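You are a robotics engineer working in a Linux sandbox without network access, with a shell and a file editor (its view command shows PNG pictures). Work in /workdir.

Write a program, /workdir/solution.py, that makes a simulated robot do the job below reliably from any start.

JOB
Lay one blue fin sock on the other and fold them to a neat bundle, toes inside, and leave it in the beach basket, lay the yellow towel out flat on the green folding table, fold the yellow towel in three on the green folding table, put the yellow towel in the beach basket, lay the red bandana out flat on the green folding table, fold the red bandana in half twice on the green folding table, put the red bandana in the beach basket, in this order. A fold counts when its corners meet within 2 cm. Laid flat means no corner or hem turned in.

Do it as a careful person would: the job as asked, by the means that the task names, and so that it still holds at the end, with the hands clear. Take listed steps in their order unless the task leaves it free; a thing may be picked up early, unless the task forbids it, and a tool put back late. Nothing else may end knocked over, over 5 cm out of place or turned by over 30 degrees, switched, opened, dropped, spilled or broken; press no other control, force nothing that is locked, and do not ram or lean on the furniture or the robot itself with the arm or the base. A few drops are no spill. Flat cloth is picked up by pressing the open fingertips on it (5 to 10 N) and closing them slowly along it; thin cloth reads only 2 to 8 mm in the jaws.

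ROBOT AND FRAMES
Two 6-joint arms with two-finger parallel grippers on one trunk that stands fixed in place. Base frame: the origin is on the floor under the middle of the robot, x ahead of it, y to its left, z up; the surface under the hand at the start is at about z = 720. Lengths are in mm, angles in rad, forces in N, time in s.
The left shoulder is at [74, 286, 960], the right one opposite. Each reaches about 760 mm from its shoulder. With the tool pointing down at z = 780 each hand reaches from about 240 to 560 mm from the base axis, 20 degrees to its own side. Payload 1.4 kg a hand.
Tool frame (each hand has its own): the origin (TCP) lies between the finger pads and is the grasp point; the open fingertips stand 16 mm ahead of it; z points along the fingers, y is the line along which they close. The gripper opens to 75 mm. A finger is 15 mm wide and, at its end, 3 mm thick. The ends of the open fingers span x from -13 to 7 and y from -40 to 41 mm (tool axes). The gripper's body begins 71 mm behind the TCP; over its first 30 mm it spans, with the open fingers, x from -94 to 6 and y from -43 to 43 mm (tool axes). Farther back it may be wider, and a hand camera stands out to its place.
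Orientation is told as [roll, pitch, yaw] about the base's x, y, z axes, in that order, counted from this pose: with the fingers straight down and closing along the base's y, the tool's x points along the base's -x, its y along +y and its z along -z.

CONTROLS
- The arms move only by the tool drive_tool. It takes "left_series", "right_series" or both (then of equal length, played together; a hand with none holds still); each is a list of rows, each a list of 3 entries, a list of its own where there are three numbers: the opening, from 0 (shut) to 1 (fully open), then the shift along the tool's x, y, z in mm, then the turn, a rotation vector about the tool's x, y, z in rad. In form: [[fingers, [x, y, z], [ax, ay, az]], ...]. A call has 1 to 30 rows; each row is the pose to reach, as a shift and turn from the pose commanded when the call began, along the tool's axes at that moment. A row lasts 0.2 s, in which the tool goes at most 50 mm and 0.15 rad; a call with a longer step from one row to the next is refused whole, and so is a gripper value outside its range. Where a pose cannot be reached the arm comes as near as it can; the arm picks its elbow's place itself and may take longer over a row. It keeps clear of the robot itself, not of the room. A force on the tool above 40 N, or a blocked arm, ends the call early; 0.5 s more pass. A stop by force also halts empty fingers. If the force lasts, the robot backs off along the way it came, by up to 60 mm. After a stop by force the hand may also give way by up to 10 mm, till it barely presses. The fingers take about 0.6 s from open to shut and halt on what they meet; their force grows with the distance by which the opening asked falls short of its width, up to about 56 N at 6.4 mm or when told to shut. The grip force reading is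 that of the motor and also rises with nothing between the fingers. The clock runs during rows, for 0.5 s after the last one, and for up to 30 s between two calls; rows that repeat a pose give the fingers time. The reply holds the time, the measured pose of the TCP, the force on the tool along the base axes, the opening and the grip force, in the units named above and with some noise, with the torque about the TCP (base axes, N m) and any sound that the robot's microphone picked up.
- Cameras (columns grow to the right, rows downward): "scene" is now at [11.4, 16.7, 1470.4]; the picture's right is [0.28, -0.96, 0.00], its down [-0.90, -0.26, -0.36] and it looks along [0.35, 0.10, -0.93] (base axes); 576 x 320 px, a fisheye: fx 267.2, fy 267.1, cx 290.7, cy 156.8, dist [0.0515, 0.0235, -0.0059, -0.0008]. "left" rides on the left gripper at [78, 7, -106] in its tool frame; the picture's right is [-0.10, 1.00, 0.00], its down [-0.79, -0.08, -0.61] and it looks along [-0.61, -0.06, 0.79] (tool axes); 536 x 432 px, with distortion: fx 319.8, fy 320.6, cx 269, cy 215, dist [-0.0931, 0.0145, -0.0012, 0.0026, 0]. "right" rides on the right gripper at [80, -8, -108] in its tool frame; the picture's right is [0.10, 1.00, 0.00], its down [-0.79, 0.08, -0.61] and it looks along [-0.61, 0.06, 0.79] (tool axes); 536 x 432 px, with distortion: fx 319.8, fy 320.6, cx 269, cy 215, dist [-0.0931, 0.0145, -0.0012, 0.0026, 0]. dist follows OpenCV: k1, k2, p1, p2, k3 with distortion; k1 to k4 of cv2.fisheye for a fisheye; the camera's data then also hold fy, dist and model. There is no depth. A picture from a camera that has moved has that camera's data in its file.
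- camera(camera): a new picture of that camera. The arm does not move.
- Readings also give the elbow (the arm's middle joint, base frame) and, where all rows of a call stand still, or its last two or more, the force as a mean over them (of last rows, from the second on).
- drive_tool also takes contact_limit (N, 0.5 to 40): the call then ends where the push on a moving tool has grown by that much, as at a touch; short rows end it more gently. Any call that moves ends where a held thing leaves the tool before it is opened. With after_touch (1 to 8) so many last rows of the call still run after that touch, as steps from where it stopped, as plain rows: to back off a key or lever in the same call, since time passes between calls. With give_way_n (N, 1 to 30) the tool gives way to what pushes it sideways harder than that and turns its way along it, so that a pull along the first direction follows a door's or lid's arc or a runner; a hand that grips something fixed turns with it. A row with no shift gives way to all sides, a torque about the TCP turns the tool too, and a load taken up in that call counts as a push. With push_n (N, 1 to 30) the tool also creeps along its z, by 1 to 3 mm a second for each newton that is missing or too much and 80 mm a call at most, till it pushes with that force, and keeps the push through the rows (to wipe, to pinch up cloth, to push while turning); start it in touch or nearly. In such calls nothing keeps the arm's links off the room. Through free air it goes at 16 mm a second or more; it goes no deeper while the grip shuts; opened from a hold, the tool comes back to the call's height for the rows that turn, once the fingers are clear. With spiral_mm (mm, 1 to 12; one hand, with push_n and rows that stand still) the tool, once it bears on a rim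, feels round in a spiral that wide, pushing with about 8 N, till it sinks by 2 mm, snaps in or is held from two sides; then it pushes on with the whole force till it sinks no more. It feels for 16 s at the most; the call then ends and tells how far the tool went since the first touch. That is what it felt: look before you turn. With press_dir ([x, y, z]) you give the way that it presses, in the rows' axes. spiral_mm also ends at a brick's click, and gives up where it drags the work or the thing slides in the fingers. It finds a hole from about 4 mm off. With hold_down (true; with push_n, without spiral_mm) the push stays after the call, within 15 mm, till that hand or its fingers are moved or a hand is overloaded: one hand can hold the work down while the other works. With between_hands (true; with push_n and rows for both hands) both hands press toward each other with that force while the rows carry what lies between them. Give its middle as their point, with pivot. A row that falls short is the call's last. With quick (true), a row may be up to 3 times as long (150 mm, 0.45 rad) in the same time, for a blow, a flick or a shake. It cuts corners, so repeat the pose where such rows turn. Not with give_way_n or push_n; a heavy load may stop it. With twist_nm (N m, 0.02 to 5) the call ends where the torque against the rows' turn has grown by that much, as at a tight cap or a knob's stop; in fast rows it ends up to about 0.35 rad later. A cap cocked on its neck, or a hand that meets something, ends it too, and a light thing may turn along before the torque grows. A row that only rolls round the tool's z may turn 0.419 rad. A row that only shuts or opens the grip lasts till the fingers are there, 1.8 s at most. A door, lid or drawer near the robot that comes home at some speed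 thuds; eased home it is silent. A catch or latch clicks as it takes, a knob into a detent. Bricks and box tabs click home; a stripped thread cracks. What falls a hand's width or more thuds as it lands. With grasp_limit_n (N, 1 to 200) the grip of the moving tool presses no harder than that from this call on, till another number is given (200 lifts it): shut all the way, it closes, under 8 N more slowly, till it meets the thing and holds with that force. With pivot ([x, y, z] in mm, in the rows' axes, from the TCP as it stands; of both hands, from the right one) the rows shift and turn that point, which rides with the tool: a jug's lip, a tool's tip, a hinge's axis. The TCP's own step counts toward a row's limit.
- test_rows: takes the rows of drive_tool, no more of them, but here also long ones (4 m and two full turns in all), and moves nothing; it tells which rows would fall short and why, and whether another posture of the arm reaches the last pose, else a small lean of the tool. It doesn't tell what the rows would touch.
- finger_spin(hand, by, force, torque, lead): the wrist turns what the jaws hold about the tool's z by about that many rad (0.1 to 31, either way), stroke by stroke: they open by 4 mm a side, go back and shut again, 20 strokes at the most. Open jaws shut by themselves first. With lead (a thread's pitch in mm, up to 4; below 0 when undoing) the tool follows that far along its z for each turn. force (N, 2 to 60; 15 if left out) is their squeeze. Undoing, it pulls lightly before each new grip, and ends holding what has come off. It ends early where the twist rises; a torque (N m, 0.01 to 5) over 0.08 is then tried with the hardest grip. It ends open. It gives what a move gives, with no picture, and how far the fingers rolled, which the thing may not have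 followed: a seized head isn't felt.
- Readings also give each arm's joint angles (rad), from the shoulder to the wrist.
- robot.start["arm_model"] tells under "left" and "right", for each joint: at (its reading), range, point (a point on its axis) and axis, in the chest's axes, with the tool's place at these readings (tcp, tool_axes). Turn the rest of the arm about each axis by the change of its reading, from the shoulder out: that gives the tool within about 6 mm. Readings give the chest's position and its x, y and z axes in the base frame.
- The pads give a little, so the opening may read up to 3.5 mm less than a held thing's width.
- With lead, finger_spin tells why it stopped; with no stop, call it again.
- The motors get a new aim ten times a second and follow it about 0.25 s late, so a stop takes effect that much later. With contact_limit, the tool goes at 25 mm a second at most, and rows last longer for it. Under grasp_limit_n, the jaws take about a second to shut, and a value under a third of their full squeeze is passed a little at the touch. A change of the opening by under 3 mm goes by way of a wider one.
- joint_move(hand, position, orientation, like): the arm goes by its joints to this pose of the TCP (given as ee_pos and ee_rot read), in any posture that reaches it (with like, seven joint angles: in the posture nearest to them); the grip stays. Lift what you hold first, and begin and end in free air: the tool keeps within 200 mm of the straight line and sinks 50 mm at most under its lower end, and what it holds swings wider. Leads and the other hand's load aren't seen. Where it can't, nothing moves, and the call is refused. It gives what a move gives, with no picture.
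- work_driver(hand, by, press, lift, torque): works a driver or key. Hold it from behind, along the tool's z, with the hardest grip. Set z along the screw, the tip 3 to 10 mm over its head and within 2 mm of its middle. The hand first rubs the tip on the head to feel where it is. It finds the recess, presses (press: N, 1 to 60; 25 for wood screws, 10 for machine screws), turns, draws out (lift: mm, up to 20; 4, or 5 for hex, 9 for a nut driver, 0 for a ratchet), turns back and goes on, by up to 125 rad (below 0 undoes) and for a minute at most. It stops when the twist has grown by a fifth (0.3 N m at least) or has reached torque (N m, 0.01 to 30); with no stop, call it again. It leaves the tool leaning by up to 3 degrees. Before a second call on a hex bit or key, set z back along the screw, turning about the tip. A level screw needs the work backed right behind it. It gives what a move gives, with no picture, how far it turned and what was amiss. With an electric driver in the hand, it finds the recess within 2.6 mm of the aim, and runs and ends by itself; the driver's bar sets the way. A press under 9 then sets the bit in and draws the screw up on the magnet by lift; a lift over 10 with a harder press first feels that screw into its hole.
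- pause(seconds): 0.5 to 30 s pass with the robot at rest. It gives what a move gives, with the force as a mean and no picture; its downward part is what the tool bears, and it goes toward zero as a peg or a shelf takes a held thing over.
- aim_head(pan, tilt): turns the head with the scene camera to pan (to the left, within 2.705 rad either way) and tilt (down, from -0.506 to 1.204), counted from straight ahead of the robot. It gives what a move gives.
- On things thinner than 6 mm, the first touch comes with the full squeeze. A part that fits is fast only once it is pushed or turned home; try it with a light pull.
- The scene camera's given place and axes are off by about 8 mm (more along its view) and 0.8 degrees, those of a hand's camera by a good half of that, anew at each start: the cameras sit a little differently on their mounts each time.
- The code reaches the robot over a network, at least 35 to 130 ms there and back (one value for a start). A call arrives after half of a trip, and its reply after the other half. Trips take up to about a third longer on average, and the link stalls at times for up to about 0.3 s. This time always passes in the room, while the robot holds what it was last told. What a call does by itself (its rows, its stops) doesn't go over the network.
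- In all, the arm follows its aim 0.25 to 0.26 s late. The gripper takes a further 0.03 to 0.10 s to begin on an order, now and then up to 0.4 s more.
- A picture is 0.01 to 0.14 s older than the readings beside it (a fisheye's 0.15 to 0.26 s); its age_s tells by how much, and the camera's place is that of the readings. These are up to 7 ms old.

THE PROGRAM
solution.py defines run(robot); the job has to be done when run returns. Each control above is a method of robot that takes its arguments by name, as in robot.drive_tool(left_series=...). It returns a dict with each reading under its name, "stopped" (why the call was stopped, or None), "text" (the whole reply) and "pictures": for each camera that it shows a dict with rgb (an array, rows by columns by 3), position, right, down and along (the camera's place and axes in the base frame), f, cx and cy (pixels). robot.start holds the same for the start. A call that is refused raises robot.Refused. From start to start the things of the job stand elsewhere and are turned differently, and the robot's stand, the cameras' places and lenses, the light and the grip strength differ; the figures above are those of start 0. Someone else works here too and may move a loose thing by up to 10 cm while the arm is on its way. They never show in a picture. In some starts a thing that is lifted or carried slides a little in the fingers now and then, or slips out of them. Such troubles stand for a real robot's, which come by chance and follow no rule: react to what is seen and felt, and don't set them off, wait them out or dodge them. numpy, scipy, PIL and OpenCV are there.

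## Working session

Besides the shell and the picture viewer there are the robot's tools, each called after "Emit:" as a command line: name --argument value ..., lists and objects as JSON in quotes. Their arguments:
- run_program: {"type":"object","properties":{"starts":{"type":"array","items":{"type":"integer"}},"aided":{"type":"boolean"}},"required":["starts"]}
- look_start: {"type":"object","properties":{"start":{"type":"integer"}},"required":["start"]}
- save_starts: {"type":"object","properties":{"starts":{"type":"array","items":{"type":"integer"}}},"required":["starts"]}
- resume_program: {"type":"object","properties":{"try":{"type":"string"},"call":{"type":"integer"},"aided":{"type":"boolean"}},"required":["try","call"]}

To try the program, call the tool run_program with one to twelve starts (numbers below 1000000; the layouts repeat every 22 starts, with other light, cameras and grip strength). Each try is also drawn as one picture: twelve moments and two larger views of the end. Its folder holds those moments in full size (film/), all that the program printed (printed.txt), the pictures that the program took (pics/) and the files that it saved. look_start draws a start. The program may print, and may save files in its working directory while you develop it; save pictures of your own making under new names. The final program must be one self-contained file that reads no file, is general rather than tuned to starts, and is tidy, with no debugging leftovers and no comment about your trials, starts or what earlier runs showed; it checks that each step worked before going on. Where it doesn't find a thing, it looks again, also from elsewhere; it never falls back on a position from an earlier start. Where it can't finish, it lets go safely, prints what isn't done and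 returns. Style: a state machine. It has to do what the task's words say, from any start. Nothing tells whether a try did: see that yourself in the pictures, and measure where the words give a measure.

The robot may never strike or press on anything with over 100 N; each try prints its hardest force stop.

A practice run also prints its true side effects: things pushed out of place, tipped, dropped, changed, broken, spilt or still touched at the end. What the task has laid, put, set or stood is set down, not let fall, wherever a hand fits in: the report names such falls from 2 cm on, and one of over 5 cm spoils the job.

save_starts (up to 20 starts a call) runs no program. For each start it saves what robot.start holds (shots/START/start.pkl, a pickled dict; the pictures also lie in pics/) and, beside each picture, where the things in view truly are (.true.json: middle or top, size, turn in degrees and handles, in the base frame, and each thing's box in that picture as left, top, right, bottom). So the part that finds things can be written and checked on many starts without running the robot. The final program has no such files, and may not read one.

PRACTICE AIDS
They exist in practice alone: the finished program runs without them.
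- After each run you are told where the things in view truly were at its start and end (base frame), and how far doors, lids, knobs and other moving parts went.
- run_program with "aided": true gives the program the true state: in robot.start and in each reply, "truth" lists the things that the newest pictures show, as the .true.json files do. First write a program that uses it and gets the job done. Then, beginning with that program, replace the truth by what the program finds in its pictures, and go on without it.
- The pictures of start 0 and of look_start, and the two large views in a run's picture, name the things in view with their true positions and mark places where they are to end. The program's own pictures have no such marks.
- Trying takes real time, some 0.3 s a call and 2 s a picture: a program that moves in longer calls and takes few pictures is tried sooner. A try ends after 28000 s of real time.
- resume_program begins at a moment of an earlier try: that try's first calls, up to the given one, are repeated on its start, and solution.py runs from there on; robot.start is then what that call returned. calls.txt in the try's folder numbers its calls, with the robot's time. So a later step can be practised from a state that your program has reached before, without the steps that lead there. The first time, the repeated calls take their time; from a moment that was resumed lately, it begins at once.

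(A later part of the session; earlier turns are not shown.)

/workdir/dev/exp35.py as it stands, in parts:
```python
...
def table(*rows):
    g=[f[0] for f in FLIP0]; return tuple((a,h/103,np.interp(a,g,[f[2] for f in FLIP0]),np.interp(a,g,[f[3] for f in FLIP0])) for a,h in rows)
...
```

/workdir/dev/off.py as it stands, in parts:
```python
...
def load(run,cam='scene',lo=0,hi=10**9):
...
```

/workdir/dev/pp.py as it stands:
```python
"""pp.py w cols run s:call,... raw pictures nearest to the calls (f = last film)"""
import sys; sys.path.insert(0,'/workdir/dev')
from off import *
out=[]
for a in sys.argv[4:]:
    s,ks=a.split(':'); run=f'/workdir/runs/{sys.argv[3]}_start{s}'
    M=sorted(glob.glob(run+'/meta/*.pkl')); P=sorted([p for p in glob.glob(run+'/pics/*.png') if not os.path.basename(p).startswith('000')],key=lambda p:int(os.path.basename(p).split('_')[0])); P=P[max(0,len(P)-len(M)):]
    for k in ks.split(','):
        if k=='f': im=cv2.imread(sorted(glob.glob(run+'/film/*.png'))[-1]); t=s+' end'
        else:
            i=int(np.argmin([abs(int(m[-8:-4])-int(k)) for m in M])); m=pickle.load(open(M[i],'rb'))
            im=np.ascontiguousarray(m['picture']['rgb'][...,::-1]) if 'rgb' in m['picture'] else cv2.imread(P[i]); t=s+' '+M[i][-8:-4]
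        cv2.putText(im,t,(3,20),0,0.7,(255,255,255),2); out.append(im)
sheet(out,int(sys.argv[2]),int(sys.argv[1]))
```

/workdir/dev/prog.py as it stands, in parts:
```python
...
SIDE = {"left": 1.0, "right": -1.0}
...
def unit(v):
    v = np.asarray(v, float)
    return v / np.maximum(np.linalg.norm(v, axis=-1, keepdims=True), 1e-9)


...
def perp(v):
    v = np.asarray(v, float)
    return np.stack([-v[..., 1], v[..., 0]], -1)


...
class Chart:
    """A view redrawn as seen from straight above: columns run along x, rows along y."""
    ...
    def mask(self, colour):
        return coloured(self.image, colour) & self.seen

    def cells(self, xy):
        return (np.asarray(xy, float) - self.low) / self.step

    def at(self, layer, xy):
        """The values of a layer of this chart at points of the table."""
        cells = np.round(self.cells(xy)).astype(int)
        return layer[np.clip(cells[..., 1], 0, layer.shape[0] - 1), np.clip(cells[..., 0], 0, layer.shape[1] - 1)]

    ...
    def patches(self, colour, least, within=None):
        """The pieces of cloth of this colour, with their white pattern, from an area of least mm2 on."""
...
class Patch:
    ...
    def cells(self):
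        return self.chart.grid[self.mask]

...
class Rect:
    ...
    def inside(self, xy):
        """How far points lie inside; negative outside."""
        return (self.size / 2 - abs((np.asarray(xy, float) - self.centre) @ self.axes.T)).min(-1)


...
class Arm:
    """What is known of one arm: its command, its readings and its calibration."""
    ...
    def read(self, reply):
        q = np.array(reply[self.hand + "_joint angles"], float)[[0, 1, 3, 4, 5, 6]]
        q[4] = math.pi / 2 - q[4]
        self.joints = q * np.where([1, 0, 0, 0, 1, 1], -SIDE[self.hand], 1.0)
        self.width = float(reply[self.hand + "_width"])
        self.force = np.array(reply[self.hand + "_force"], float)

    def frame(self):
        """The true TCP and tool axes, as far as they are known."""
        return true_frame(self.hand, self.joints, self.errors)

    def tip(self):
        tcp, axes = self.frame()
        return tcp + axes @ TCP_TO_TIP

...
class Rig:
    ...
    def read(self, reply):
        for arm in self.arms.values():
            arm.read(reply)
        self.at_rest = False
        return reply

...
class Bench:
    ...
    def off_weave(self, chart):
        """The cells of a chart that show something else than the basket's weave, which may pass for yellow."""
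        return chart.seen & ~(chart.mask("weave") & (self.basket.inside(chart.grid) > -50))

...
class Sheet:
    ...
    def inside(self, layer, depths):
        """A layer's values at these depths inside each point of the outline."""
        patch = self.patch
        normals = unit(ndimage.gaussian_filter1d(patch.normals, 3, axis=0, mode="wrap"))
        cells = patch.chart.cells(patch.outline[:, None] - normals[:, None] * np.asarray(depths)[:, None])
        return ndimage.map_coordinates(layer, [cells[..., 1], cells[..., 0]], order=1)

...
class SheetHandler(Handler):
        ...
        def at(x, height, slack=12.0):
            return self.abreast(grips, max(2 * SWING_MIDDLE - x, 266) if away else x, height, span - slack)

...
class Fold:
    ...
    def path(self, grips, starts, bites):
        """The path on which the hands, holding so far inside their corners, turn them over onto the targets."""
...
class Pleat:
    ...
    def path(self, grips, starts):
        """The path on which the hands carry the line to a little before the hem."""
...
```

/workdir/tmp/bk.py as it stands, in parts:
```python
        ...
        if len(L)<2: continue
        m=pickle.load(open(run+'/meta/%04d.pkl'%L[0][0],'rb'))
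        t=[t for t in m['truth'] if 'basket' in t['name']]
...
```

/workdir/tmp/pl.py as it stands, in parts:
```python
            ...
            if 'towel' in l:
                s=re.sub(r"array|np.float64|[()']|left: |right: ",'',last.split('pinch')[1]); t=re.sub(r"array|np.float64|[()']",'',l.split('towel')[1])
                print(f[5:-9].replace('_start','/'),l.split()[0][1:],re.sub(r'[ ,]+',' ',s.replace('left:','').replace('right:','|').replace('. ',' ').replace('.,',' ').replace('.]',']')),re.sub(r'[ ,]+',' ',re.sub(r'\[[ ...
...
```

View /workdir/tmp/a.png

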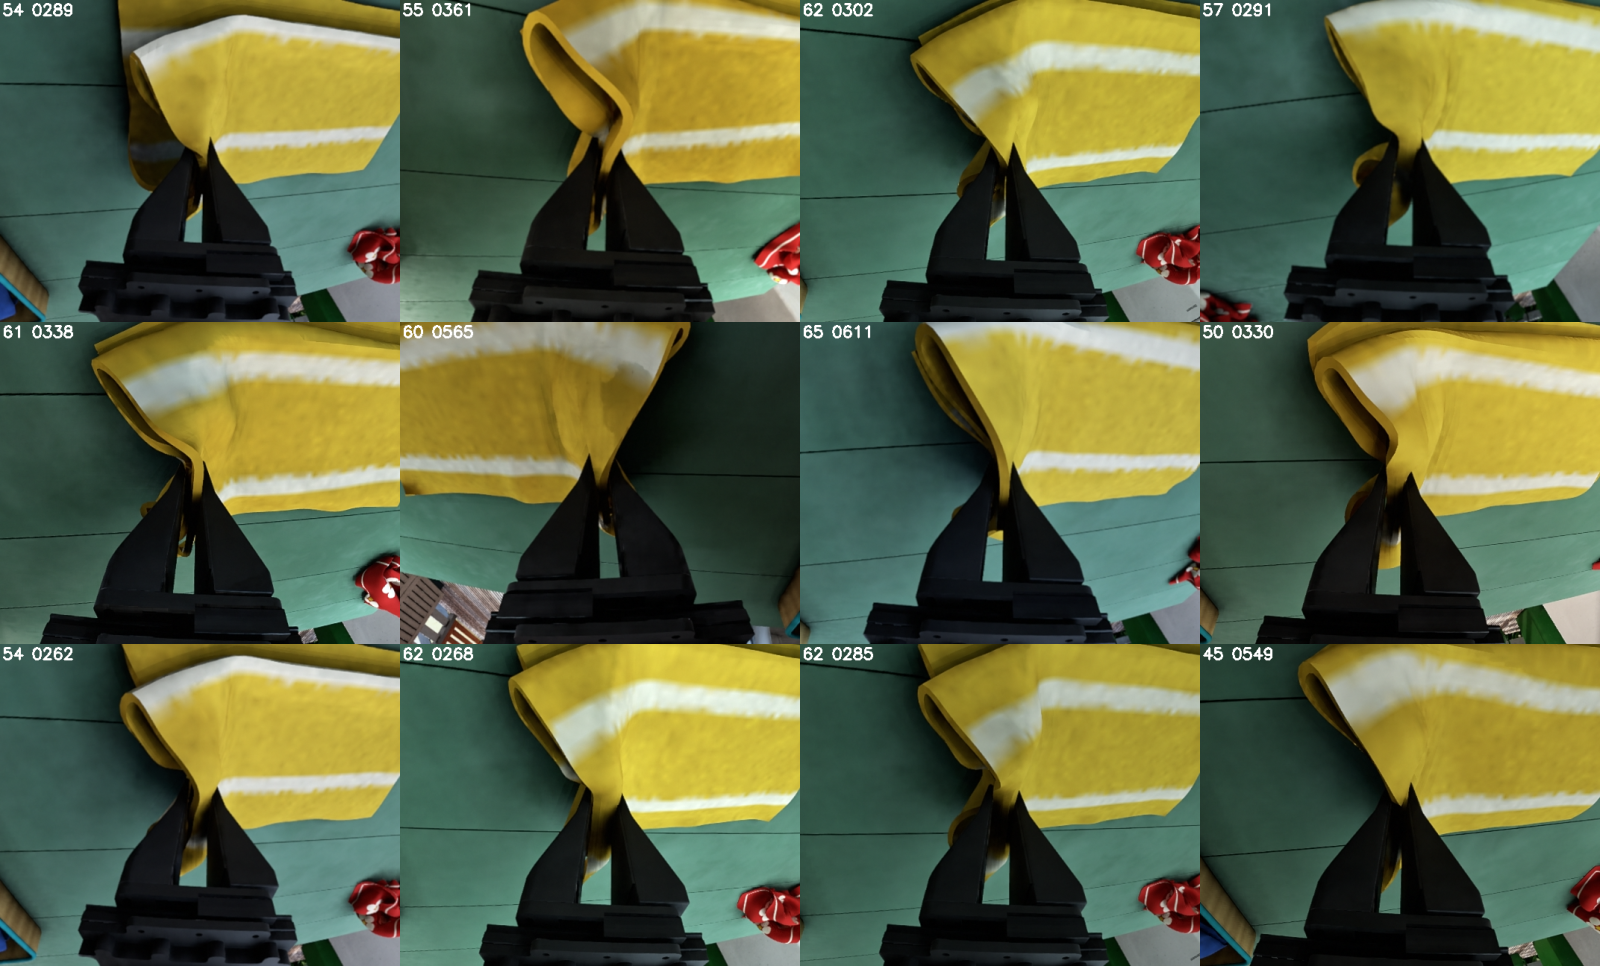

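```bash
cd /workdir && cat dev/off.py | head -50; for s in 45 54 57 62 63 65; do echo == $s; awk '/\] fold 0/{p=1} /QUAD|FOLDED/{p=0} p' runs/088_start$s/log.txt | grep -E "PINCH|SETBACK" | W=200 dev/lg | awk '{a[NR]=$0} END{for(i=1;i<=NR;i++) if (a[i] !~ / 0.00 0.04/ || a[i+1] ~ / 6.00/) print a[i]}'| cut -c1-150; done
```

```text
"""offline access to the pictures of a run"""
import sys,glob,pickle,os,numpy as np,cv2
sys.path.insert(0,'/workdir/dev')
import debug
from prog import *
def load(run,cam='scene',lo=0,hi=10**9):
    st=int(run.rstrip('/').split('start')[-1].split('_')[0])
    f=run+'/calib.pkl' if os.path.exists(run+'/calib.pkl') else f'/workdir/dev/cache/{st}.pkl'
    mounts,E,table,basket=pickle.load(open(f,'rb'))
    b=Bench(None); b.table=Rect(*table); b.basket=Rect(*basket)
    for f in sorted(glob.glob(run+'/meta/*.pkl')):
        n=int(f[-8:-4])
        if not lo<=n<=hi: continue
        m=pickle.load(open(f,'rb'))
        if m['camera'] not in cam: continue
        if 'rgb' not in m['picture']:
            k=sorted(glob.glob(run+'/meta/*.pkl')).index(f)
            pics=sorted([p for p in glob.glob(run+'/pics/*.png') if not os.path.basename(p).startswith('000')],key=lambda p:int(os.path.basename(p).split('_')[0]))
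            pics=pics[len(pics)-len(glob.glob(run+'/meta/*.pkl')):]
            m['picture']['rgb']=cv2.imread(pics[k])[...,::-1]
        v=View(m['picture']); v.balance(np.array([90.,132,112])); c=m['camera']
        if c=='scene': v=v.remounted(mounts['scene'])
        else:
            a=Arm(c,m['reply']); a.errors=E[c]; v=hand_view(v,c,a.joints,a.errors,mounts[c]); v.hidden=gripper_mask(v,*a.frame(),a.width)
        T={}
        for t in m['truth'] or []:
            if 'own_corners' in t: T.setdefault(t['name'].split()[0],[]).append(t)
        yield n,v,b,T
def chart(v,b,step=2.0,height=3.0):
    low,_,high,_=b.table.corners(margin=30); return Chart(v,low,high,step,height)
def sheet(ims,cols,w=None):
    if w: ims=[cv2.resize(i,(w,int(i.shape[0]*w/i.shape[1])),interpolation=cv2.INTER_AREA) for i in ims]
    H=max(i.shape[0] for i in ims); W=max(i.shape[1] for i in ims)
    ims=[np.pad(i,((0,H-i.shape[0]),(0,W-i.shape[1]),(0,0))) for i in ims]
    while len(ims)%cols: ims.append(ims[0]*0)
    cv2.imwrite('/workdir/tmp/a.png',np.vstack([np.hstack(ims[i:i+cols]) for i in range(0,len(ims),cols)]))
== 45
[305 424s] PINCH towel 0.00 0.04 [[578 187] 0.0 0.5 0.5 0.0 #1:191 [585 -58] 0.26 0.6 4.1 3.8 #0:144]
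[313 434s] PINCH towel 6.00 0.10 [[578 189] 0.0 0.5 0.0 0.0 #1:194]
[321 445s] PINCH towel 10.00 0.17 [[578 190] 0.0 0.5 13.3 0.1 #1:195]
[329 455s] PINCH towel 18.00 0.00 [[578 190] 0.0 0.5 18.3 0.0 #1:197]
[330 457s] SETBACK the pinch missed the towel
[378 531s] PINCH towel 0.00 0.04 [[580 210] 0.0 0.5 0.0 0.0 #1:189 [582 -49] 0.26 0.6 4.8 4.8 #0:143]
[386 542s] PINCH towel 6.00 0.10 [[580 197] 0.0 0.5 0.0 0.0 #1:194]
[394 552s] PINCH towel 10.00 0.17 [[580 198] 0.0 0.5 15.4 0.1 #1:198]
[402 564s] PINCH towel 18.00 0.00 [[580 199] 0.0 0.5 0.0 0.0 #1:201]
[403 566s] SETBACK the pinch missed the towel
[664 974s] PINCH bandana 0.00 0.04 [[301 214] -0.52 0.5 0.1 0.1 #2:4 [291 -164] 0.35 0.5 2.3 2.3 #3:6]
[671 982s] PINCH bandana 6.00 0.10 [[295 213] -0.52 0.5 0.1 0.1 #2:36]
[678 990s] PINCH bandana 10.00 0.17 [[295 211] -0.52 0.5 0.0 0.0 #2:32]
[685 998s] PINCH bandana 18.00 0.00 [[298 206] -0.52 0.5 2.3 2.3 #2:22]
== 54
[354 474s] PINCH bandana 0.00 0.04 [[286 222] -0.52 0.5 0.0 0.0 #2:36 [254 -170] 0.0 0.5 2.5 2.5 #1:3]
[361 482s] PINCH bandana 6.00 0.10 [[278 216] -0.52 0.5 0.2 0.2 #2:36]
[368 490s] PINCH bandana 10.00 0.17 [[276 214] -0.52 0.5 0.0 0.0 #2:39]
[375 498s] PINCH bandana 18.00 0.00 [[276 206] -0.52 0.5 2.2 2.2 #2:16]
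[580 833s] SETBACK a move fell short: stopped in row 18 right hand: the held thing left the tool; the commanded pose is now the measured one
== 57
[409 602s] PINCH bandana 0.00 0.04 [[283 201] -0.35 0.5 2.7 0.1 #0:21 [282 -184] 0.35 0.5 1.8 1.8 #3:9]
[416 609s] PINCH bandana 6.00 0.10 [[280 203] -0.35 0.5 1.4 1.6 #0:4]
[517 786s] SETBACK a move fell short: stopped in row 7 right hand: the held thing left the tool; the commanded pose is now the measured one
== 62
[635 981s] PINCH bandana 0.00 0.04 [[276 192] -0.35 0.5 2.4 2.4 #3:4 [283 -192] 0.35 0.5 1.7 0.0 #0:4]
[643 990s] PINCH bandana 6.00 0.10 [[279 -193] 0.35 0.5 0.7 0.6 #0:32]
[651 1000s] PINCH bandana 10.00 0.17 [[278 -189] 0.35 0.6 0.4 0.4 #0:37]
[658 1008s] PINCH bandana 18.00 0.00 [[280 -183] 0.35 0.5 2.3 2.3 #0:16]
== 63
[766 1188s] PINCH bandana 0.00 0.04 [[258 196] -0.35 0.6 2.1 2.1 #1:8 [264 -194] 0.35 0.5 0.0 0.0 #0:31]
[774 1197s] PINCH bandana 6.00 0.10 [[262 -188] 0.35 0.5 0.8 0.8 #0:40]
[781 1205s] PINCH bandana 10.00 0.17 [[260 -188] 0.35 0.7 0.3 0.3 #0:39]
[789 1215s] PINCH bandana 18.00 0.00 [[263 -187] 0.35 0.5 1.6 0.0 #0:49]
[790 1217s] SETBACK the pinch missed the bandana
[812 1251s] PINCH bandana 0.00 0.04 [[270 188] -0.52 0.5 2.1 2.1 #1:5 [282 -193] 0.52 0.5 0.0 0.0 #0:32]
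[819 1260s] PINCH bandana 6.00 0.10 [[280 -190] 0.52 0.5 0.1 0.1 #0:36]
[826 1268s] PINCH bandana 10.00 0.17 [[279 -188] 0.52 0.5 0.2 0.2 #0:38]
[833 1277s] PINCH bandana 18.00 0.00 [[280 -182] 0.52 0.5 0.0 0.0 #0:47]
[834 1278s] SETBACK the pinch missed the bandana
== 65
[851 1291s] PINCH bandana 0.00 0.04 [[255 168] 0.0 0.6 2.1 1.8 #1:16 [267 -230] 0.35 0.4 0.2 0.2 #0:30]
[858 1298s] PINCH bandana 6.00 0.10 [[265 -226] 0.35 0.5 0.0 0.0 #0:33]
[865 1305s] PINCH bandana 10.00 0.17 [[266 -225] 0.35 0.6 0.1 0.1 #0:34]
[872 1313s] PINCH bandana 18.00 0.00 [[267 -222] 0.35 0.4 1.8 1.8 #0:16]
[873 1316s] SETBACK a move fell short: stopped in row 11 right hand: the held thing left the tool; the commanded pose is now the measured one
[899 1353s] PINCH bandana 0.00 0.04 [[276 177] -0.17 0.5 1.8 1.8 #1:13 [297 -211] 0.35 0.5 0.0 0.0 #0:32]
[906 1360s] PINCH bandana 6.00 0.10 [[293 -213] 0.35 0.5 0.0 0.0 #0:31]
[913 1368s] PINCH bandana 10.00 0.17 [[294 -209] 0.35 0.5 0.0 0.0 #0:15]
[921 1376s] PINCH bandana 18.00 0.00 [[296 -206] 0.35 0.5 2.0 2.0 #0:3]
```

```bash
cd /workdir && cat > tmp/ps.py <<'E'
import sys,glob,re,numpy as np,collections
from numpy import array
R=collections.defaultdict(list)
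for run in sys.argv[1:]:
  for d in sorted(glob.glob('runs/%s_*'%run)):
    ctx=''
    try: L=open(d+'/log.txt').read().split('\n')
    except: continue
    for l in L:
        m=re.match(r'\[\d+ \d+s\] (fold \d|pair|single|READY|shift|SOCK)',l)
        if m: ctx=m.group(1)
        m=re.match(r'\[\d+ \d+s\] PINCH (\w+) ([\d.]+) ([-\d.]+) (.*)',l)
        if m:
            for p in eval(m.group(4)): R[m.group(1),ctx,float(m.group(2)),float(m.group(3))].append(p[4]>(1.45 if 'fold' in ctx else .75))
for k in sorted(R): print(k,sum(R[k]),len(R[k]))
E
python3 tmp/ps.py 088 087; echo; python3 tmp/ps.py 086 085 084 083 082 081 080| grep -v sock; grep -E "^\[(66[0-9]|67[0-9]|68[0-5]) " runs/088_start45/full.txt | grep -E "pinch|lacks|width" | W=220 dev/lg
```

```text
('bandana', 'READY', 0.0, 0.04) 11 11
('bandana', 'fold 0', 0.0, 0.04) 61 78
('bandana', 'fold 0', 6.0, 0.1) 2 16
('bandana', 'fold 0', 10.0, 0.17) 0 13
('bandana', 'fold 0', 18.0, 0.0) 7 13
('bandana', 'fold 1', 3.0, 0.05) 44 44
('bandana', 'fold 1', 6.0, 0.07) 3 3
('bandana', 'fold 1', 6.0, 0.1) 1 1
('bandana', 'fold 1', 12.0, 0.04) 1 1
('bandana', 'fold 1', 12.0, 0.15) 0 1
('bandana', 'pair', 0.0, 0.04) 154 166
('bandana', 'pair', 6.0, 0.1) 7 11
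('bandana', 'pair', 10.0, 0.17) 2 5
('bandana', 'pair', 18.0, 0.0) 0 3
('bandana', 'shift', 0.0, 0.04) 22 22
('bandana', 'single', 0.0, 0.04) 32 32
('sock', 'SOCK', 0.0, 0.04) 64 64
('towel', 'READY', 0.0, 0.04) 19 19
('towel', 'fold 0', 0.0, 0.04) 38 40
('towel', 'fold 0', 6.0, 0.1) 0 2
('towel', 'fold 0', 10.0, 0.17) 0 2
('towel', 'fold 0', 18.0, 0.0) 0 2
('towel', 'pair', 0.0, 0.04) 108 110
('towel', 'pair', 6.0, 0.1) 2 2
('towel', 'shift', 0.0, 0.04) 9 9
('towel', 'single', 0.0, 0.04) 19 20
('towel', 'single', 6.0, 0.1) 0 1
('towel', 'single', 10.0, 0.17) 1 1

('bandana', 'READY', 0.0, 0.04) 8 8
('bandana', 'fold 0', 0.0, 0.04) 21 26
('bandana', 'fold 0', 6.0, 0.1) 0 3
('bandana', 'fold 0', 10.0, 0.17) 1 3
('bandana', 'fold 0', 18.0, 0.0) 2 2
('bandana', 'fold 1', 3.0, 0.05) 24 24
('bandana', 'fold 1', 6.0, 0.07) 1 1
('bandana', 'pair', 0.0, 0.04) 140 158
('bandana', 'pair', 6.0, 0.1) 4 16
('bandana', 'pair', 10.0, 0.17) 4 11
('bandana', 'pair', 18.0, 0.0) 6 7
('bandana', 'shift', 0.0, 0.04) 11 11
('bandana', 'single', 0.0, 0.04) 13 14
('bandana', 'single', 6.0, 0.1) 1 1
('towel', '', 0.0, 0.04) 1 1
('towel', 'READY', 0.0, 0.04) 11 11
('towel', 'fold 0', 0.0, 0.04) 22 22
('towel', 'pair', 0.0, 0.04) 87 90
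('towel', 'pair', 6.0, 0.1) 1 3
('towel', 'pair', 10.0, 0.17) 0 2
('towel', 'pair', 18.0, 0.0) 1 1
('towel', 'single', 0.0, 0.04) 21 22
('towel', 'single', 6.0, 0.1) 1 1
[661 970s] lacks {right: 2.9000000000000004}
[662 971s] pinch {left: [299 215 723] [1.1 -1.3 6.1] -6 right: [285 -167 717] [-0.4 -0.8 8 ] -9}
[663 973s] width {left: 0.1 right: 2.3}
[669 979s] pinch {left: [296 214 724] [-0.5 -0.4 9.4] -6}
[670 981s] width {left: 0.1}
[676 988s] pinch {left: [294 212 727] [0.8 3  17.1] -6}
[677 989s] width {left: 0.0}
[683 995s] pinch {left: [299 207 722] [-1.3 1.5 10.6] -6}
[684 997s] width {left: 2.3}
```

```bash
cd /workdir && python3 dev/pp.py 400 4 088 45:659,667,674,681 63:808,815,822,829 45:299,308,316,324; grep -E "^\[(30[0-9]|31[0-9]|32[0-9]) " runs/088_start45/full.txt | grep -E "pinch|lacks|width" | W=220 dev/lg;  grep -E "^\[(80[0-9]|8[12][0-9]|83[0-3]) " runs/088_start63/full.txt | grep -E "pinch|lacks|width" | W=220 dev/lg
```

```text
[302 418s] pinch {left: [577 186 728] [0.1 0.3 8.8] -26 right: [583 -58 723] [-1.5 -2  6.6] -34}
[304 422s] width {left: 0.5 right: 4.1}
[310 429s] pinch {left: [576 191 727] [2.8 0.1 8.6] -26}
[312 433s] width {left: 0.0}
[318 440s] pinch {left: [577 192 728] [0.6 0.2 8.5] -26}
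[320 443s] width {left: 13.3}
[326 450s] pinch {left: [574 189 727] [-3.2 -0.7 8.3] -26}
[328 453s] width {left: 18.3}
[809 1247s] lacks {right: 5.0}
[810 1248s] pinch {left: [268 188 721] [0.3 0.8 9.2] -5 right: [274 -196 717] [-1.9 -2.1 11.5] -10}
[811 1250s] width {left: 2.1 right: 0.0}
[817 1257s] pinch {right: [272 -193 719] [1.1 -1.1 6.5] -5}
[818 1258s] width {right: 0.1}
[824 1266s] pinch {right: [276 -189 721] [0.6 -0.1 7 ] -6}
[825 1267s] width {right: 0.2}
[831 1274s] pinch {right: [276 -185 718] [0  -0.6 5.3] -5}
[832 1276s] width {right: 0.0}
```

View /workdir/tmp/a.png

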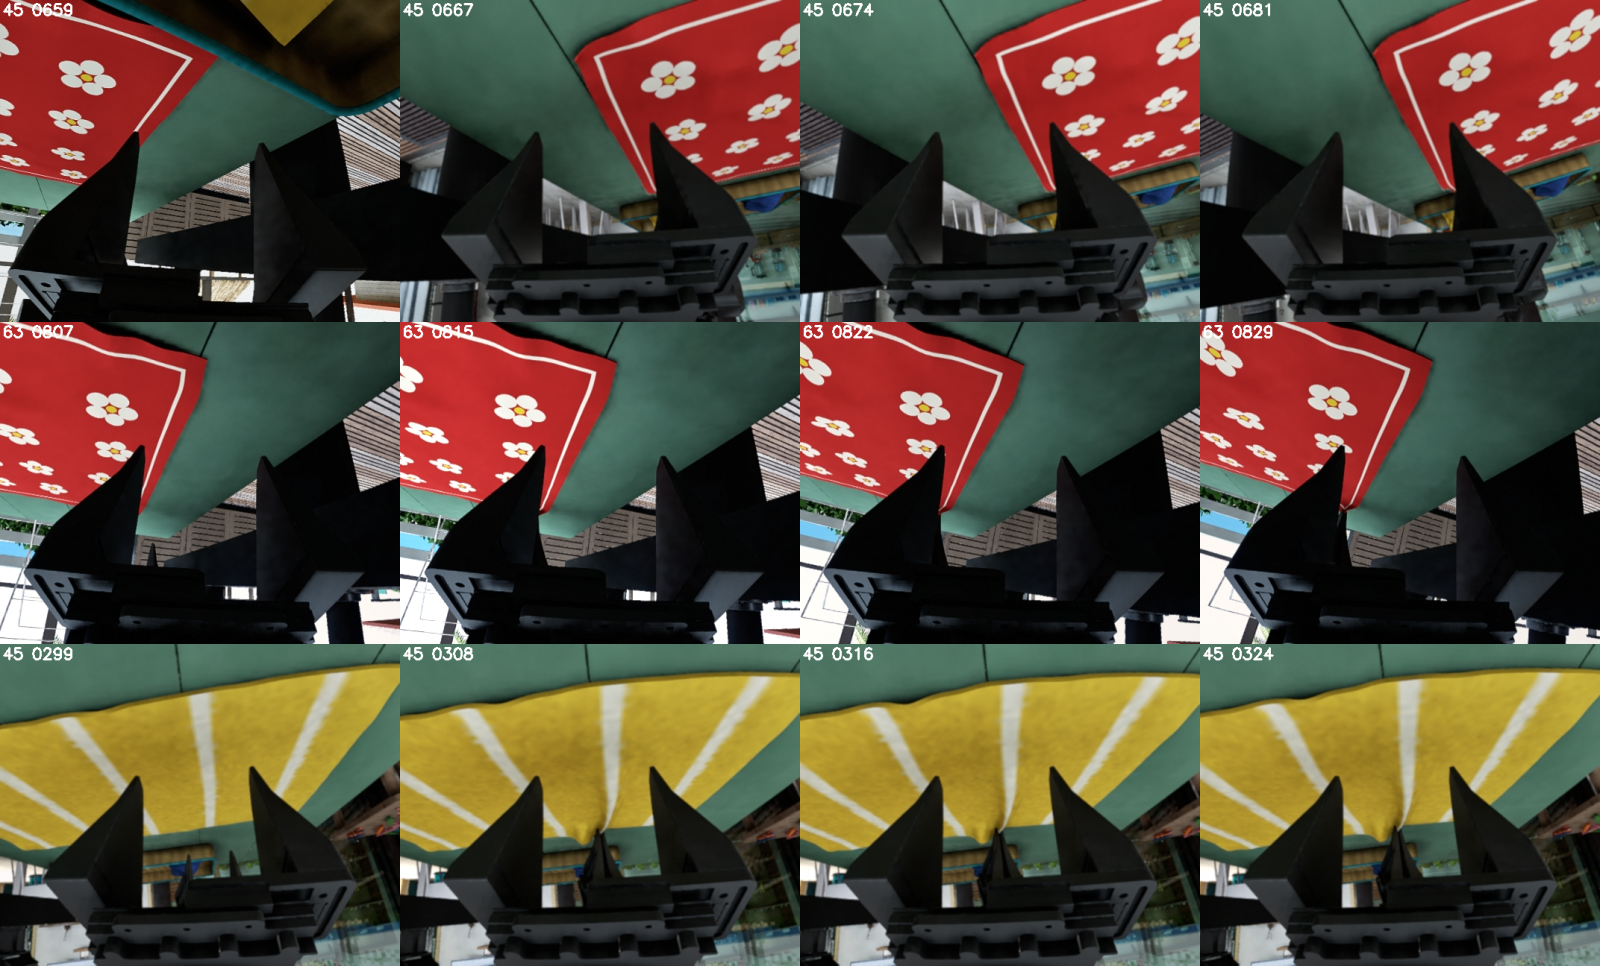

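```bash
cd /workdir && cat > tmp/ps2.py <<'E'
import sys,glob,re,numpy as np,collections
from numpy import array
R=collections.defaultdict(list)
for run in sys.argv[1:]:
  for d in sorted(glob.glob('runs/%s_*'%run)):
    ctx=''
    try: L=open(d+'/log.txt').read().split('\n')
    except: continue
    for l in L:
        m=re.match(r'\[\d+ \d+s\] (fold \d|pair|single|READY|shift|SOCK)',l)
        if m: ctx=m.group(1)
        m=re.match(r'\[\d+ \d+s\] PINCH (bandana) ([\d.]+) ([-\d.]+) (.*)',l)
        if m and ctx in('fold 0','pair'):
            for p in eval(m.group(4)):
                if p[5] and int(p[5].split(':')[1])<50: R[ctx,float(m.group(2)),round(abs(p[1]),1),bool(p[2]>0.25)].append((p[4]>1.45,p[3]>1.45,int(p[5].split(':')[1])))
for k in sorted(R): a=np.array(R[k]); print(k,a[:,0].sum(),a[:,1].sum(),len(a),np.median(a[a[:,0]>0,2]) if a[:,0].any() else '')
E
python3 tmp/ps2.py 088 087 086 085 084 083 082 081 080 079 078 077 076 075 074 073 072 071 070 | sed 's/np.float64//'
```

```text
('fold 0', 0.0, (0.0), True) 3 3 3 5.0
('fold 0', 0.0, (0.2), True) 52 52 57 7.5
('fold 0', 0.0, (0.4), True) 53 57 66 7.0
('fold 0', 0.0, (0.5), True) 17 18 28 7.0
('fold 0', 6.0, (0.2), True) 0 0 3 
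('fold 0', 6.0, (0.4), True) 2 1 11 5.5
('fold 0', 6.0, (0.5), True) 2 2 8 11.5
('fold 0', 8.0, (0.2), True) 0 0 1 
('fold 0', 8.0, (0.5), True) 0 0 1 
('fold 0', 10.0, (0.2), True) 0 0 2 
('fold 0', 10.0, (0.4), True) 1 1 9 20.0
('fold 0', 10.0, (0.5), True) 0 0 6 
('fold 0', 18.0, (0.2), True) 0 0 1 
('fold 0', 18.0, (0.4), True) 6 7 8 15.5
('fold 0', 18.0, (0.5), True) 3 3 4 22.0
('pair', 0.0, (0.0), False) 205 206 231 16.0
('pair', 0.0, (0.0), True) 45 45 50 9.0
('pair', 0.0, (0.3), False) 34 34 40 13.0
('pair', 0.0, (0.3), True) 75 75 81 12.0
('pair', 0.0, (0.5), False) 2 2 3 24.5
('pair', 0.0, (0.5), True) 27 27 29 16.0
('pair', 6.0, (0.0), False) 4 8 14 8.5
('pair', 6.0, (0.0), True) 2 2 3 11.5
('pair', 6.0, (0.3), False) 1 2 3 5.0
('pair', 6.0, (0.3), True) 1 1 3 13.0
('pair', 6.0, (0.5), True) 0 1 1 
('pair', 8.0, (0.0), False) 2 2 3 15.5
('pair', 8.0, (0.0), True) 1 1 2 5.0
('pair', 8.0, (0.3), False) 0 0 2 
('pair', 8.0, (0.5), True) 1 1 1 13.0
('pair', 10.0, (0.0), False) 4 5 11 16.0
('pair', 10.0, (0.3), False) 0 0 2 
('pair', 10.0, (0.3), True) 1 1 2 3.0
('pair', 10.0, (0.5), True) 1 1 1 3.0
('pair', 18.0, (0.0), False) 4 4 6 18.0
('pair', 18.0, (0.0), True) 0 0 1 
('pair', 18.0, (0.3), False) 1 1 3 19.0
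('pair', 18.0, (0.3), True) 1 1 1 11.0
```

```bash
cd /workdir && cat > tmp/tb.py <<'E'
import sys,re; sys.path.insert(0,'dev')
from off import *
for run in sys.argv[1:]:
  for d in sorted(glob.glob('runs/%s_*'%run)):
    for l in open(d+'/log.txt'):
        n=int(re.match(r'\[(\d+)',l).group(1)) if l[0]=='[' else 0
        if 'LAYERS' in l:
            for n,v,b,T in load(d,('left','right'),n,n):
                m=pickle.load(open(d+'/meta/%04d.pkl'%n,'rb')); h=m['camera']; a=Arm(h,m['reply']); a.errors=pickle.load(open(d+'/calib.pkl','rb'))[1][h]
                inw=unit(a.frame()[1][:2,1]); inw*=-np.sign(inw[1]*SIDE[h]); e=a.tip()[:2]-55*inw
                c=Chart(v,e-150,e+150,1.0); g=c.mask('green')
                print(d[5:],n,a.width,[round(float(c.at(g,e+k*inw+np.outer(range(-50,51),perp(inw))).mean()),2) for k in (0,5,10,15,20,25)])
        if re.search(r'\] IN [\d.]+ [\d.]+ \[',l):
            for n,v,b,T in load(d,('left','right'),n,n):
                if 'yellow' not in T or (T.get('red') and b.basket.inside(np.array(T['red'][0]['own_corners'])[:,:2]).max()>-20): continue
                c=Chart(v,b.basket.centre-330,b.basket.centre+330,2.0,18.0); P=c.patches('yellow',2000,b.off_weave(c)&(b.table.inside(c.grid)>-10))
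                if not P: continue
                p=P[0]; ah,asd=((p.cells()-b.basket.centre)@b.basket.axes.T).T
                ys=np.arange(-110,111,10); prof=np.array([ah[abs(asd-y)<5].min(initial=200) for y in ys]); r=prof-np.polyval(np.polyfit(ys,prof,1),ys)
                print('      IN',d[5:],n,'ptp %.0f'%np.ptp(r),r.round().astype(int).tolist() if np.ptp(r)>12 else '')
E
python3 tmp/tb.py 088 087 082; cat tmp/bl2.py | head -40
```

```text
import sys,re; sys.path.insert(0,'/workdir/dev')
from off import *
D=pickle.load(open('tmp/bl.pkl','rb')); R=[]; ims=[]
for run,c,v,cen,C in D:
    ch=Chart(v,cen-180,cen+180,2.0,3.0); p=ch.patches('red',3000)[0]; q=Quad(p,direction(math.pi))
    i=dist(q.points,np.median(C,0)[:2]).argmin(); k=q.corners[i]
    pale=ch.image.min(-1)/(ch.image.max(-1)+0.05)
    inner=shrunk(p.mask,2)
    base=np.median(pale[inner])
    flowers=grown(shrunk(ndimage.binary_fill_holes((pale>base+0.3)&inner),2),8)
    ridge=cv2.morphologyEx(pale,cv2.MORPH_TOPHAT,disc(3))
    line=(ridge>0.13)&inner&~flowers
    line=sum(pieces(line,4),np.zeros_like(line,int))>0
    d=np.sort((ch.grid[line]-k.point)@k.sides.T,1); near=d[d[:,1]<70]
    sp=dist(C[:,None,:2],C[:,:2]).max()
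    diag=abs(dist(q.points[0],q.points[2])-dist(q.points[1],q.points[3]))
    R.append((sp,f'{run} {c} sp {sp:.0f} ok {int(q.matches(BANDANA.creases[1]))} sides {q.sides.round()} diag {diag:.0f} nick {q.nicks()[i]:.0f} near {np.percentile(near[:,0],[5,50,95]).round() if len(near) else 0} n {len(near)} all95 {np.percentile(d[:,0],95):.0f} stray {(d[:,0]>50).sum()}'))
for r in sorted(R): print(r[1])Traceback (most recent call last):
  File "/workdir/tmp/tb.py", line 9, in <module>
    m=pickle.load(open(d+'/meta/%04d.pkl'%n,'rb')); h=m['camera']; a=Arm(h,m['reply']); a.errors=pickle.load(open(d+'/calib.pkl','rb'))[1][h]
                                                                                                             ~~~~^^^^^^^^^^^^^^^^^^^^^
FileNotFoundError: [Errno 2] No such file or directory: 'runs/088_start45/calib.pkl'
```

```bash
cd /workdir && cat dev/common.py | head -30; sed -i "s#open(d+'/calib.pkl','rb')#open(d+'/calib.pkl' if os.path.exists(d+'/calib.pkl') else 'dev/cache/%s.pkl'%d.split('start')[-1],'rb')#" tmp/tb.py; python3 tmp/tb.py 088 087 082; python3 tmp/bl2.py | cut -c1-140 | awk '$4<45'
```

```text
import debug, traceback, pickle
START=int(os.getcwd().split('start')[-1].split('_')[0]) if 'start' in os.getcwd() else -1
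def corners(name): return np.array(debug.truth(name)[0]['own_corners'])
def snap(b,name,pan=0.0):
    c=b.overview(pan); show(name,c,[],[np.array(t['own_corners']) for k in('yellow','red','blue') for t in debug.truth(k) or []]); return c
def setup(robot):
    b=Bench(Rig(robot)); f=f'/workdir/dev/cache/{START}.pkl'
    if os.path.exists(f):
        b.rig.mounts,E,b.table,b.basket=pickle.load(open(f,'rb')); b.table=Rect(*b.table); b.basket=Rect(*b.basket)
        for h,a in b.rig.arms.items(): a.errors=E[h]; a.resync()
        b.park()
    else:
        b.survey(); b.calibrate(); b.survey()
        pickle.dump((b.rig.mounts,{h:a.errors for h,a in b.rig.arms.items()},*[(r.centre,r.angle,r.size) for r in (b.table,b.basket)]),open(f,'wb'))
    return b
def toss(b,xy,to=None,h=None,z=0):
    to=b.basket.centre-[70,0] if to is None else to
    h=h or ('right' if b.basket.centre[1]<0 else 'left'); p=stance(h,xy,z,gap=60); b.travel({h:altered(p,height=60)}); b.rig.move({h:altered(p,height=z-6)},speed=120); b.rig.play({h:[altered(p,height=z-6,gap=0)]})
    q=stance(h,to,250); b.rig.move({h:[altered(p,height=250,gap=0),q,stance(h,to,60)]},speed=240); b.rig.move({h:altered(b.rig.pose(h),gap=60)})
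def run(robot):
    robot=debug.Proxy(robot)
    try: experiment(robot)
    except Exception: note(traceback.format_exc()[-600:].replace('\n',' | ').replace('  ','').replace('^','').replace('~',''))
    note('real',debug.time.time()-debug.S['t0'])
def letgo(b):
    rig=b.rig
    hs=[h for h in HANDS if rig.pose(h)[GAP]<1]
    if hs:
        if max(rig.pose(h)[2] for h in hs)>760: rig.move({h:poise(h,[np.clip(rig.pose(h)[0]-0.4*(rig.pose(h)[2]-720),260,520),rig.pose(h)[1]],25,rig.pose(h)[3]) for h in hs})
        b.release(hs)
088_start45 549 8.0 [0.84, 0.77, 0.7, 0.66, 0.62, 0.53]
      IN 088_start45 562 ptp 7 
088_start50 330 9.9 [0.99, 0.87, 0.72, 0.57, 0.45, 0.38]
      IN 088_start50 343 ptp 17 [10, 13, -3, -3, -3, -1, -1, -3, -3, -3, -3, -3, -3, -3, -3, -1, -2, -2, -2, 0, 4, 6, 8]
088_start54 262 13.6 [0.98, 0.7, 0.61, 0.5, 0.31, 0.25]
088_start54 289 7.4 [0.97, 0.18, 0.0, 0.0, 0.0, 0.0]
      IN 088_start54 302 ptp 26 [-6, -4, -3, -1, 2, 4, 7, 8, 10, 11, 2, -3, 1, -2, -14, -14, -11, -7, -4, 1, 3, 8, 12]
088_start55 361 7.0 [1.0, 0.99, 0.74, 0.66, 0.58, 0.5]
      IN 088_start55 374 ptp 34 [14, 14, 13, 3, -12, -20, -19, -13, -8, -2, 3, 7, 6, 4, 1, 1, 0, 0, -1, -1, 0, 2, 3]
088_start57 291 11.5 [1.0, 1.0, 0.86, 0.74, 0.66, 0.59]
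      IN 088_start57 304 ptp 4 
088_start60 565 6.8 [0.95, 0.53, 0.24, 0.17, 0.1, 0.07]
      IN 088_start60 578 ptp 3 
088_start61 338 7.2 [0.75, 0.66, 0.58, 0.5, 0.44, 0.37]
      IN 088_start61 351 ptp 332 [28, 26, 22, 14, 13, 7, 3, -1, -5, -9, -15, -17, -20, -26, -30, -32, -36, -38, -42, -40, -41, -47, 285]
088_start62 268 14.5 [0.78, 0.69, 0.63, 0.55, 0.49, 0.41]
088_start62 285 12.7 [1.0, 0.88, 0.73, 0.62, 0.52, 0.4]
088_start62 302 7.1 [0.99, 0.79, 0.67, 0.61, 0.57, 0.46]
      IN 088_start62 315 ptp 8 
088_start63 672 7.6 [0.99, 0.99, 0.96, 0.83, 0.75, 0.65]
      IN 088_start63 685 ptp 5 
088_start65 611 6.9 [1.0, 0.86, 0.72, 0.61, 0.55, 0.41]
      IN 088_start65 624 ptp 9 
087_start23 329 13.0 [1.0, 0.78, 0.7, 0.64, 0.46, 0.37]
087_start23 356 6.4 [0.98, 0.05, 0.0, 0.0, 0.0, 0.0]
      IN 087_start23 369 ptp 315 [-67, -44, -22, 1, 23, 46, 68, 91, 113, 136, 158, -157, -145, -126, -103, -81, -58, -35, -11, 16, 38, 67, 92]
087_start3 335 8.9 [0.99, 0.81, 0.64, 0.59, 0.53, 0.44]
      IN 087_start3 348 ptp 5 
087_start39 205 12.2 [0.99, 0.87, 0.73, 0.7, 0.55, 0.26]
087_start39 232 8.7 [0.99, 0.99, 0.9, 0.81, 0.69, 0.58]
      IN 087_start39 245 ptp 6 
087_start5 266 6.8 [1.0, 0.9, 0.77, 0.69, 0.52, 0.23]
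      IN 087_start5 279 ptp 8 
      IN 087_start5 281 ptp 8 
082_start0 260 9.2 [0.85, 0.73, 0.67, 0.49, 0.43, 0.33]
      IN 082_start0 273 ptp 7 
082_start10 227 7.1 [0.99, 0.85, 0.73, 0.67, 0.62, 0.58]
      IN 082_start10 240 ptp 6 
082_start14 157 9.7 [0.99, 0.87, 0.76, 0.68, 0.59, 0.52]
      IN 082_start14 170 ptp 4 
082_start2 393 10.2 [1.0, 0.85, 0.75, 0.67, 0.6, 0.39]
      IN 082_start2 406 ptp 8 
082_start23 434 12.2 [0.98, 0.94, 0.79, 0.69, 0.59, 0.25]
082_start23 451 8.0 [0.99, 0.99, 0.87, 0.79, 0.7, 0.57]
      IN 082_start23 464 ptp 10 
082_start3 459 7.9 [0.98, 0.83, 0.68, 0.59, 0.53, 0.49]
      IN 082_start3 472 ptp 4 
082_start35 407 11.1 [0.91, 0.77, 0.69, 0.65, 0.61, 0.56]
082_start4 183 11.1 [0.92, 0.83, 0.74, 0.62, 0.47, 0.35]
      IN 082_start4 196 ptp 5 
082_start8 234 10.3 [0.9, 0.81, 0.71, 0.63, 0.56, 0.41]
      IN 082_start8 247 ptp 7 
/082_start0 1136 sp 8 ok 1 sides [204. 201. 206. 204.] diag 6 nick 1 near [10. 16. 20.] n 193 all95 24 stray 0
076_start16 223 sp 8 ok 1 sides [206. 203. 205. 204.] diag 5 nick 1 near [11. 19. 27.] n 192 all95 29 stray 0
082_start14 316 sp 10 ok 1 sides [209. 204. 207. 203.] diag 9 nick 3 near [11. 19. 25.] n 210 all95 23 stray 0
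076_start16 472 sp 11 ok 1 sides [210. 205. 212. 206.] diag 8 nick 2 near [11. 20. 28.] n 193 all95 30 stray 0
/076_start0 183 sp 12 ok 1 sides [206. 208. 204. 208.] diag 10 nick 7 near [10. 18. 26.] n 211 all95 26 stray 0
070_start20 284 sp 15 ok 1 sides [212. 204. 211. 207.] diag 1 nick 3 near [13. 19. 24.] n 189 all95 25 stray 0
076_start20 507 sp 16 ok 1 sides [206. 198. 203. 202.] diag 14 nick 5 near [14. 20. 28.] n 185 all95 32 stray 0
/087_start7 278 sp 17 ok 1 sides [206. 206. 207. 205.] diag 10 nick 3 near [20. 23. 27.] n 186 all95 27 stray 0
/070_start7 151 sp 18 ok 0 sides [215. 206. 215. 209.] diag 0 nick 8 near [14. 20. 26.] n 193 all95 23 stray 0
/082_start8 638 sp 18 ok 1 sides [211. 206. 209. 204.] diag 12 nick 4 near [18. 22. 26.] n 175 all95 24 stray 0
076_start20 266 sp 18 ok 1 sides [208. 210. 206. 206.] diag 2 nick 8 near [26. 30. 34.] n 163 all95 32 stray 0
070_start20 572 sp 19 ok 1 sides [210. 206. 208. 206.] diag 3 nick 9 near [18. 25. 44.] n 194 all95 41 stray 0
082_start35 663 sp 20 ok 1 sides [213. 204. 210. 206.] diag 11 nick 8 near [17. 21. 25.] n 190 all95 24 stray 0
/070_start7 534 sp 23 ok 0 sides [220. 204. 215. 205.] diag 1 nick 5 near [16. 24. 31.] n 193 all95 33 stray 0
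/087_start4 256 sp 23 ok 1 sides [214. 205. 210. 208.] diag 4 nick 5 near [12. 24. 40.] n 205 all95 46 stray 10
/070_start6 145 sp 25 ok 0 sides [216. 210. 215. 204.] diag 1 nick 4 near [10. 24. 33.] n 254 all95 40 stray 1
/087_start0 267 sp 25 ok 1 sides [210. 202. 209. 204.] diag 9 nick 4 near [12. 20. 27.] n 204 all95 29 stray 0
082_start10 898 sp 25 ok 1 sides [209. 204. 210. 202.] diag 1 nick 3 near [12. 26. 33.] n 205 all95 41 stray 0
/082_start3 690 sp 25 ok 0 sides [192. 209. 176. 208.] diag 12 nick -1 near [-0. 11. 16.] n 170 all95 22 stray 0
/070_start0 144 sp 26 ok 1 sides [207. 203. 210. 208.] diag 2 nick 9 near [13. 21. 39.] n 235 all95 48 stray 38
/070_start3 525 sp 27 ok 0 sides [209. 216. 208. 212.] diag 0 nick 10 near [14. 28. 42.] n 214 all95 40 stray 0
/070_start7 355 sp 29 ok 0 sides [217. 210. 216. 210.] diag 0 nick 10 near [14. 26. 40.] n 212 all95 40 stray 0
082_start23 698 sp 30 ok 0 sides [175. 220. 176. 207.] diag 7 nick -3 near [ 6. 12. 16.] n 129 all95 28 stray 0
076_start14 275 sp 31 ok 0 sides [200. 208. 189. 201.] diag 5 nick 2 near [11. 15. 20.] n 222 all95 21 stray 0
/082_start4 408 sp 31 ok 0 sides [216. 200. 212. 196.] diag 12 nick 6 near [14. 18. 22.] n 194 all95 26 stray 0
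/070_start0 553 sp 37 ok 1 sides [213. 201. 211. 202.] diag 2 nick 6 near [12. 23. 37.] n 216 all95 38 stray 4
/070_start0 317 sp 38 ok 1 sides [210. 209. 215. 210.] diag 1 nick 4 near [17. 25. 56.] n 223 all95 58 stray 122
087_start14 258 sp 39 ok 1 sides [206. 202. 206. 204.] diag 12 nick 4 near [15. 25. 37.] n 189 all95 35 stray 0
087_start12 453 sp 40 ok 0 sides [220. 219. 212. 212.] diag 1 nick 18 near [11. 19. 40.] n 233 all95 38 stray 0
082_start23 1084 sp 40 ok 0 sides [223. 211. 210. 204.] diag 11 nick 27 near [11. 23. 37.] n 164 all95 35 stray 0
```

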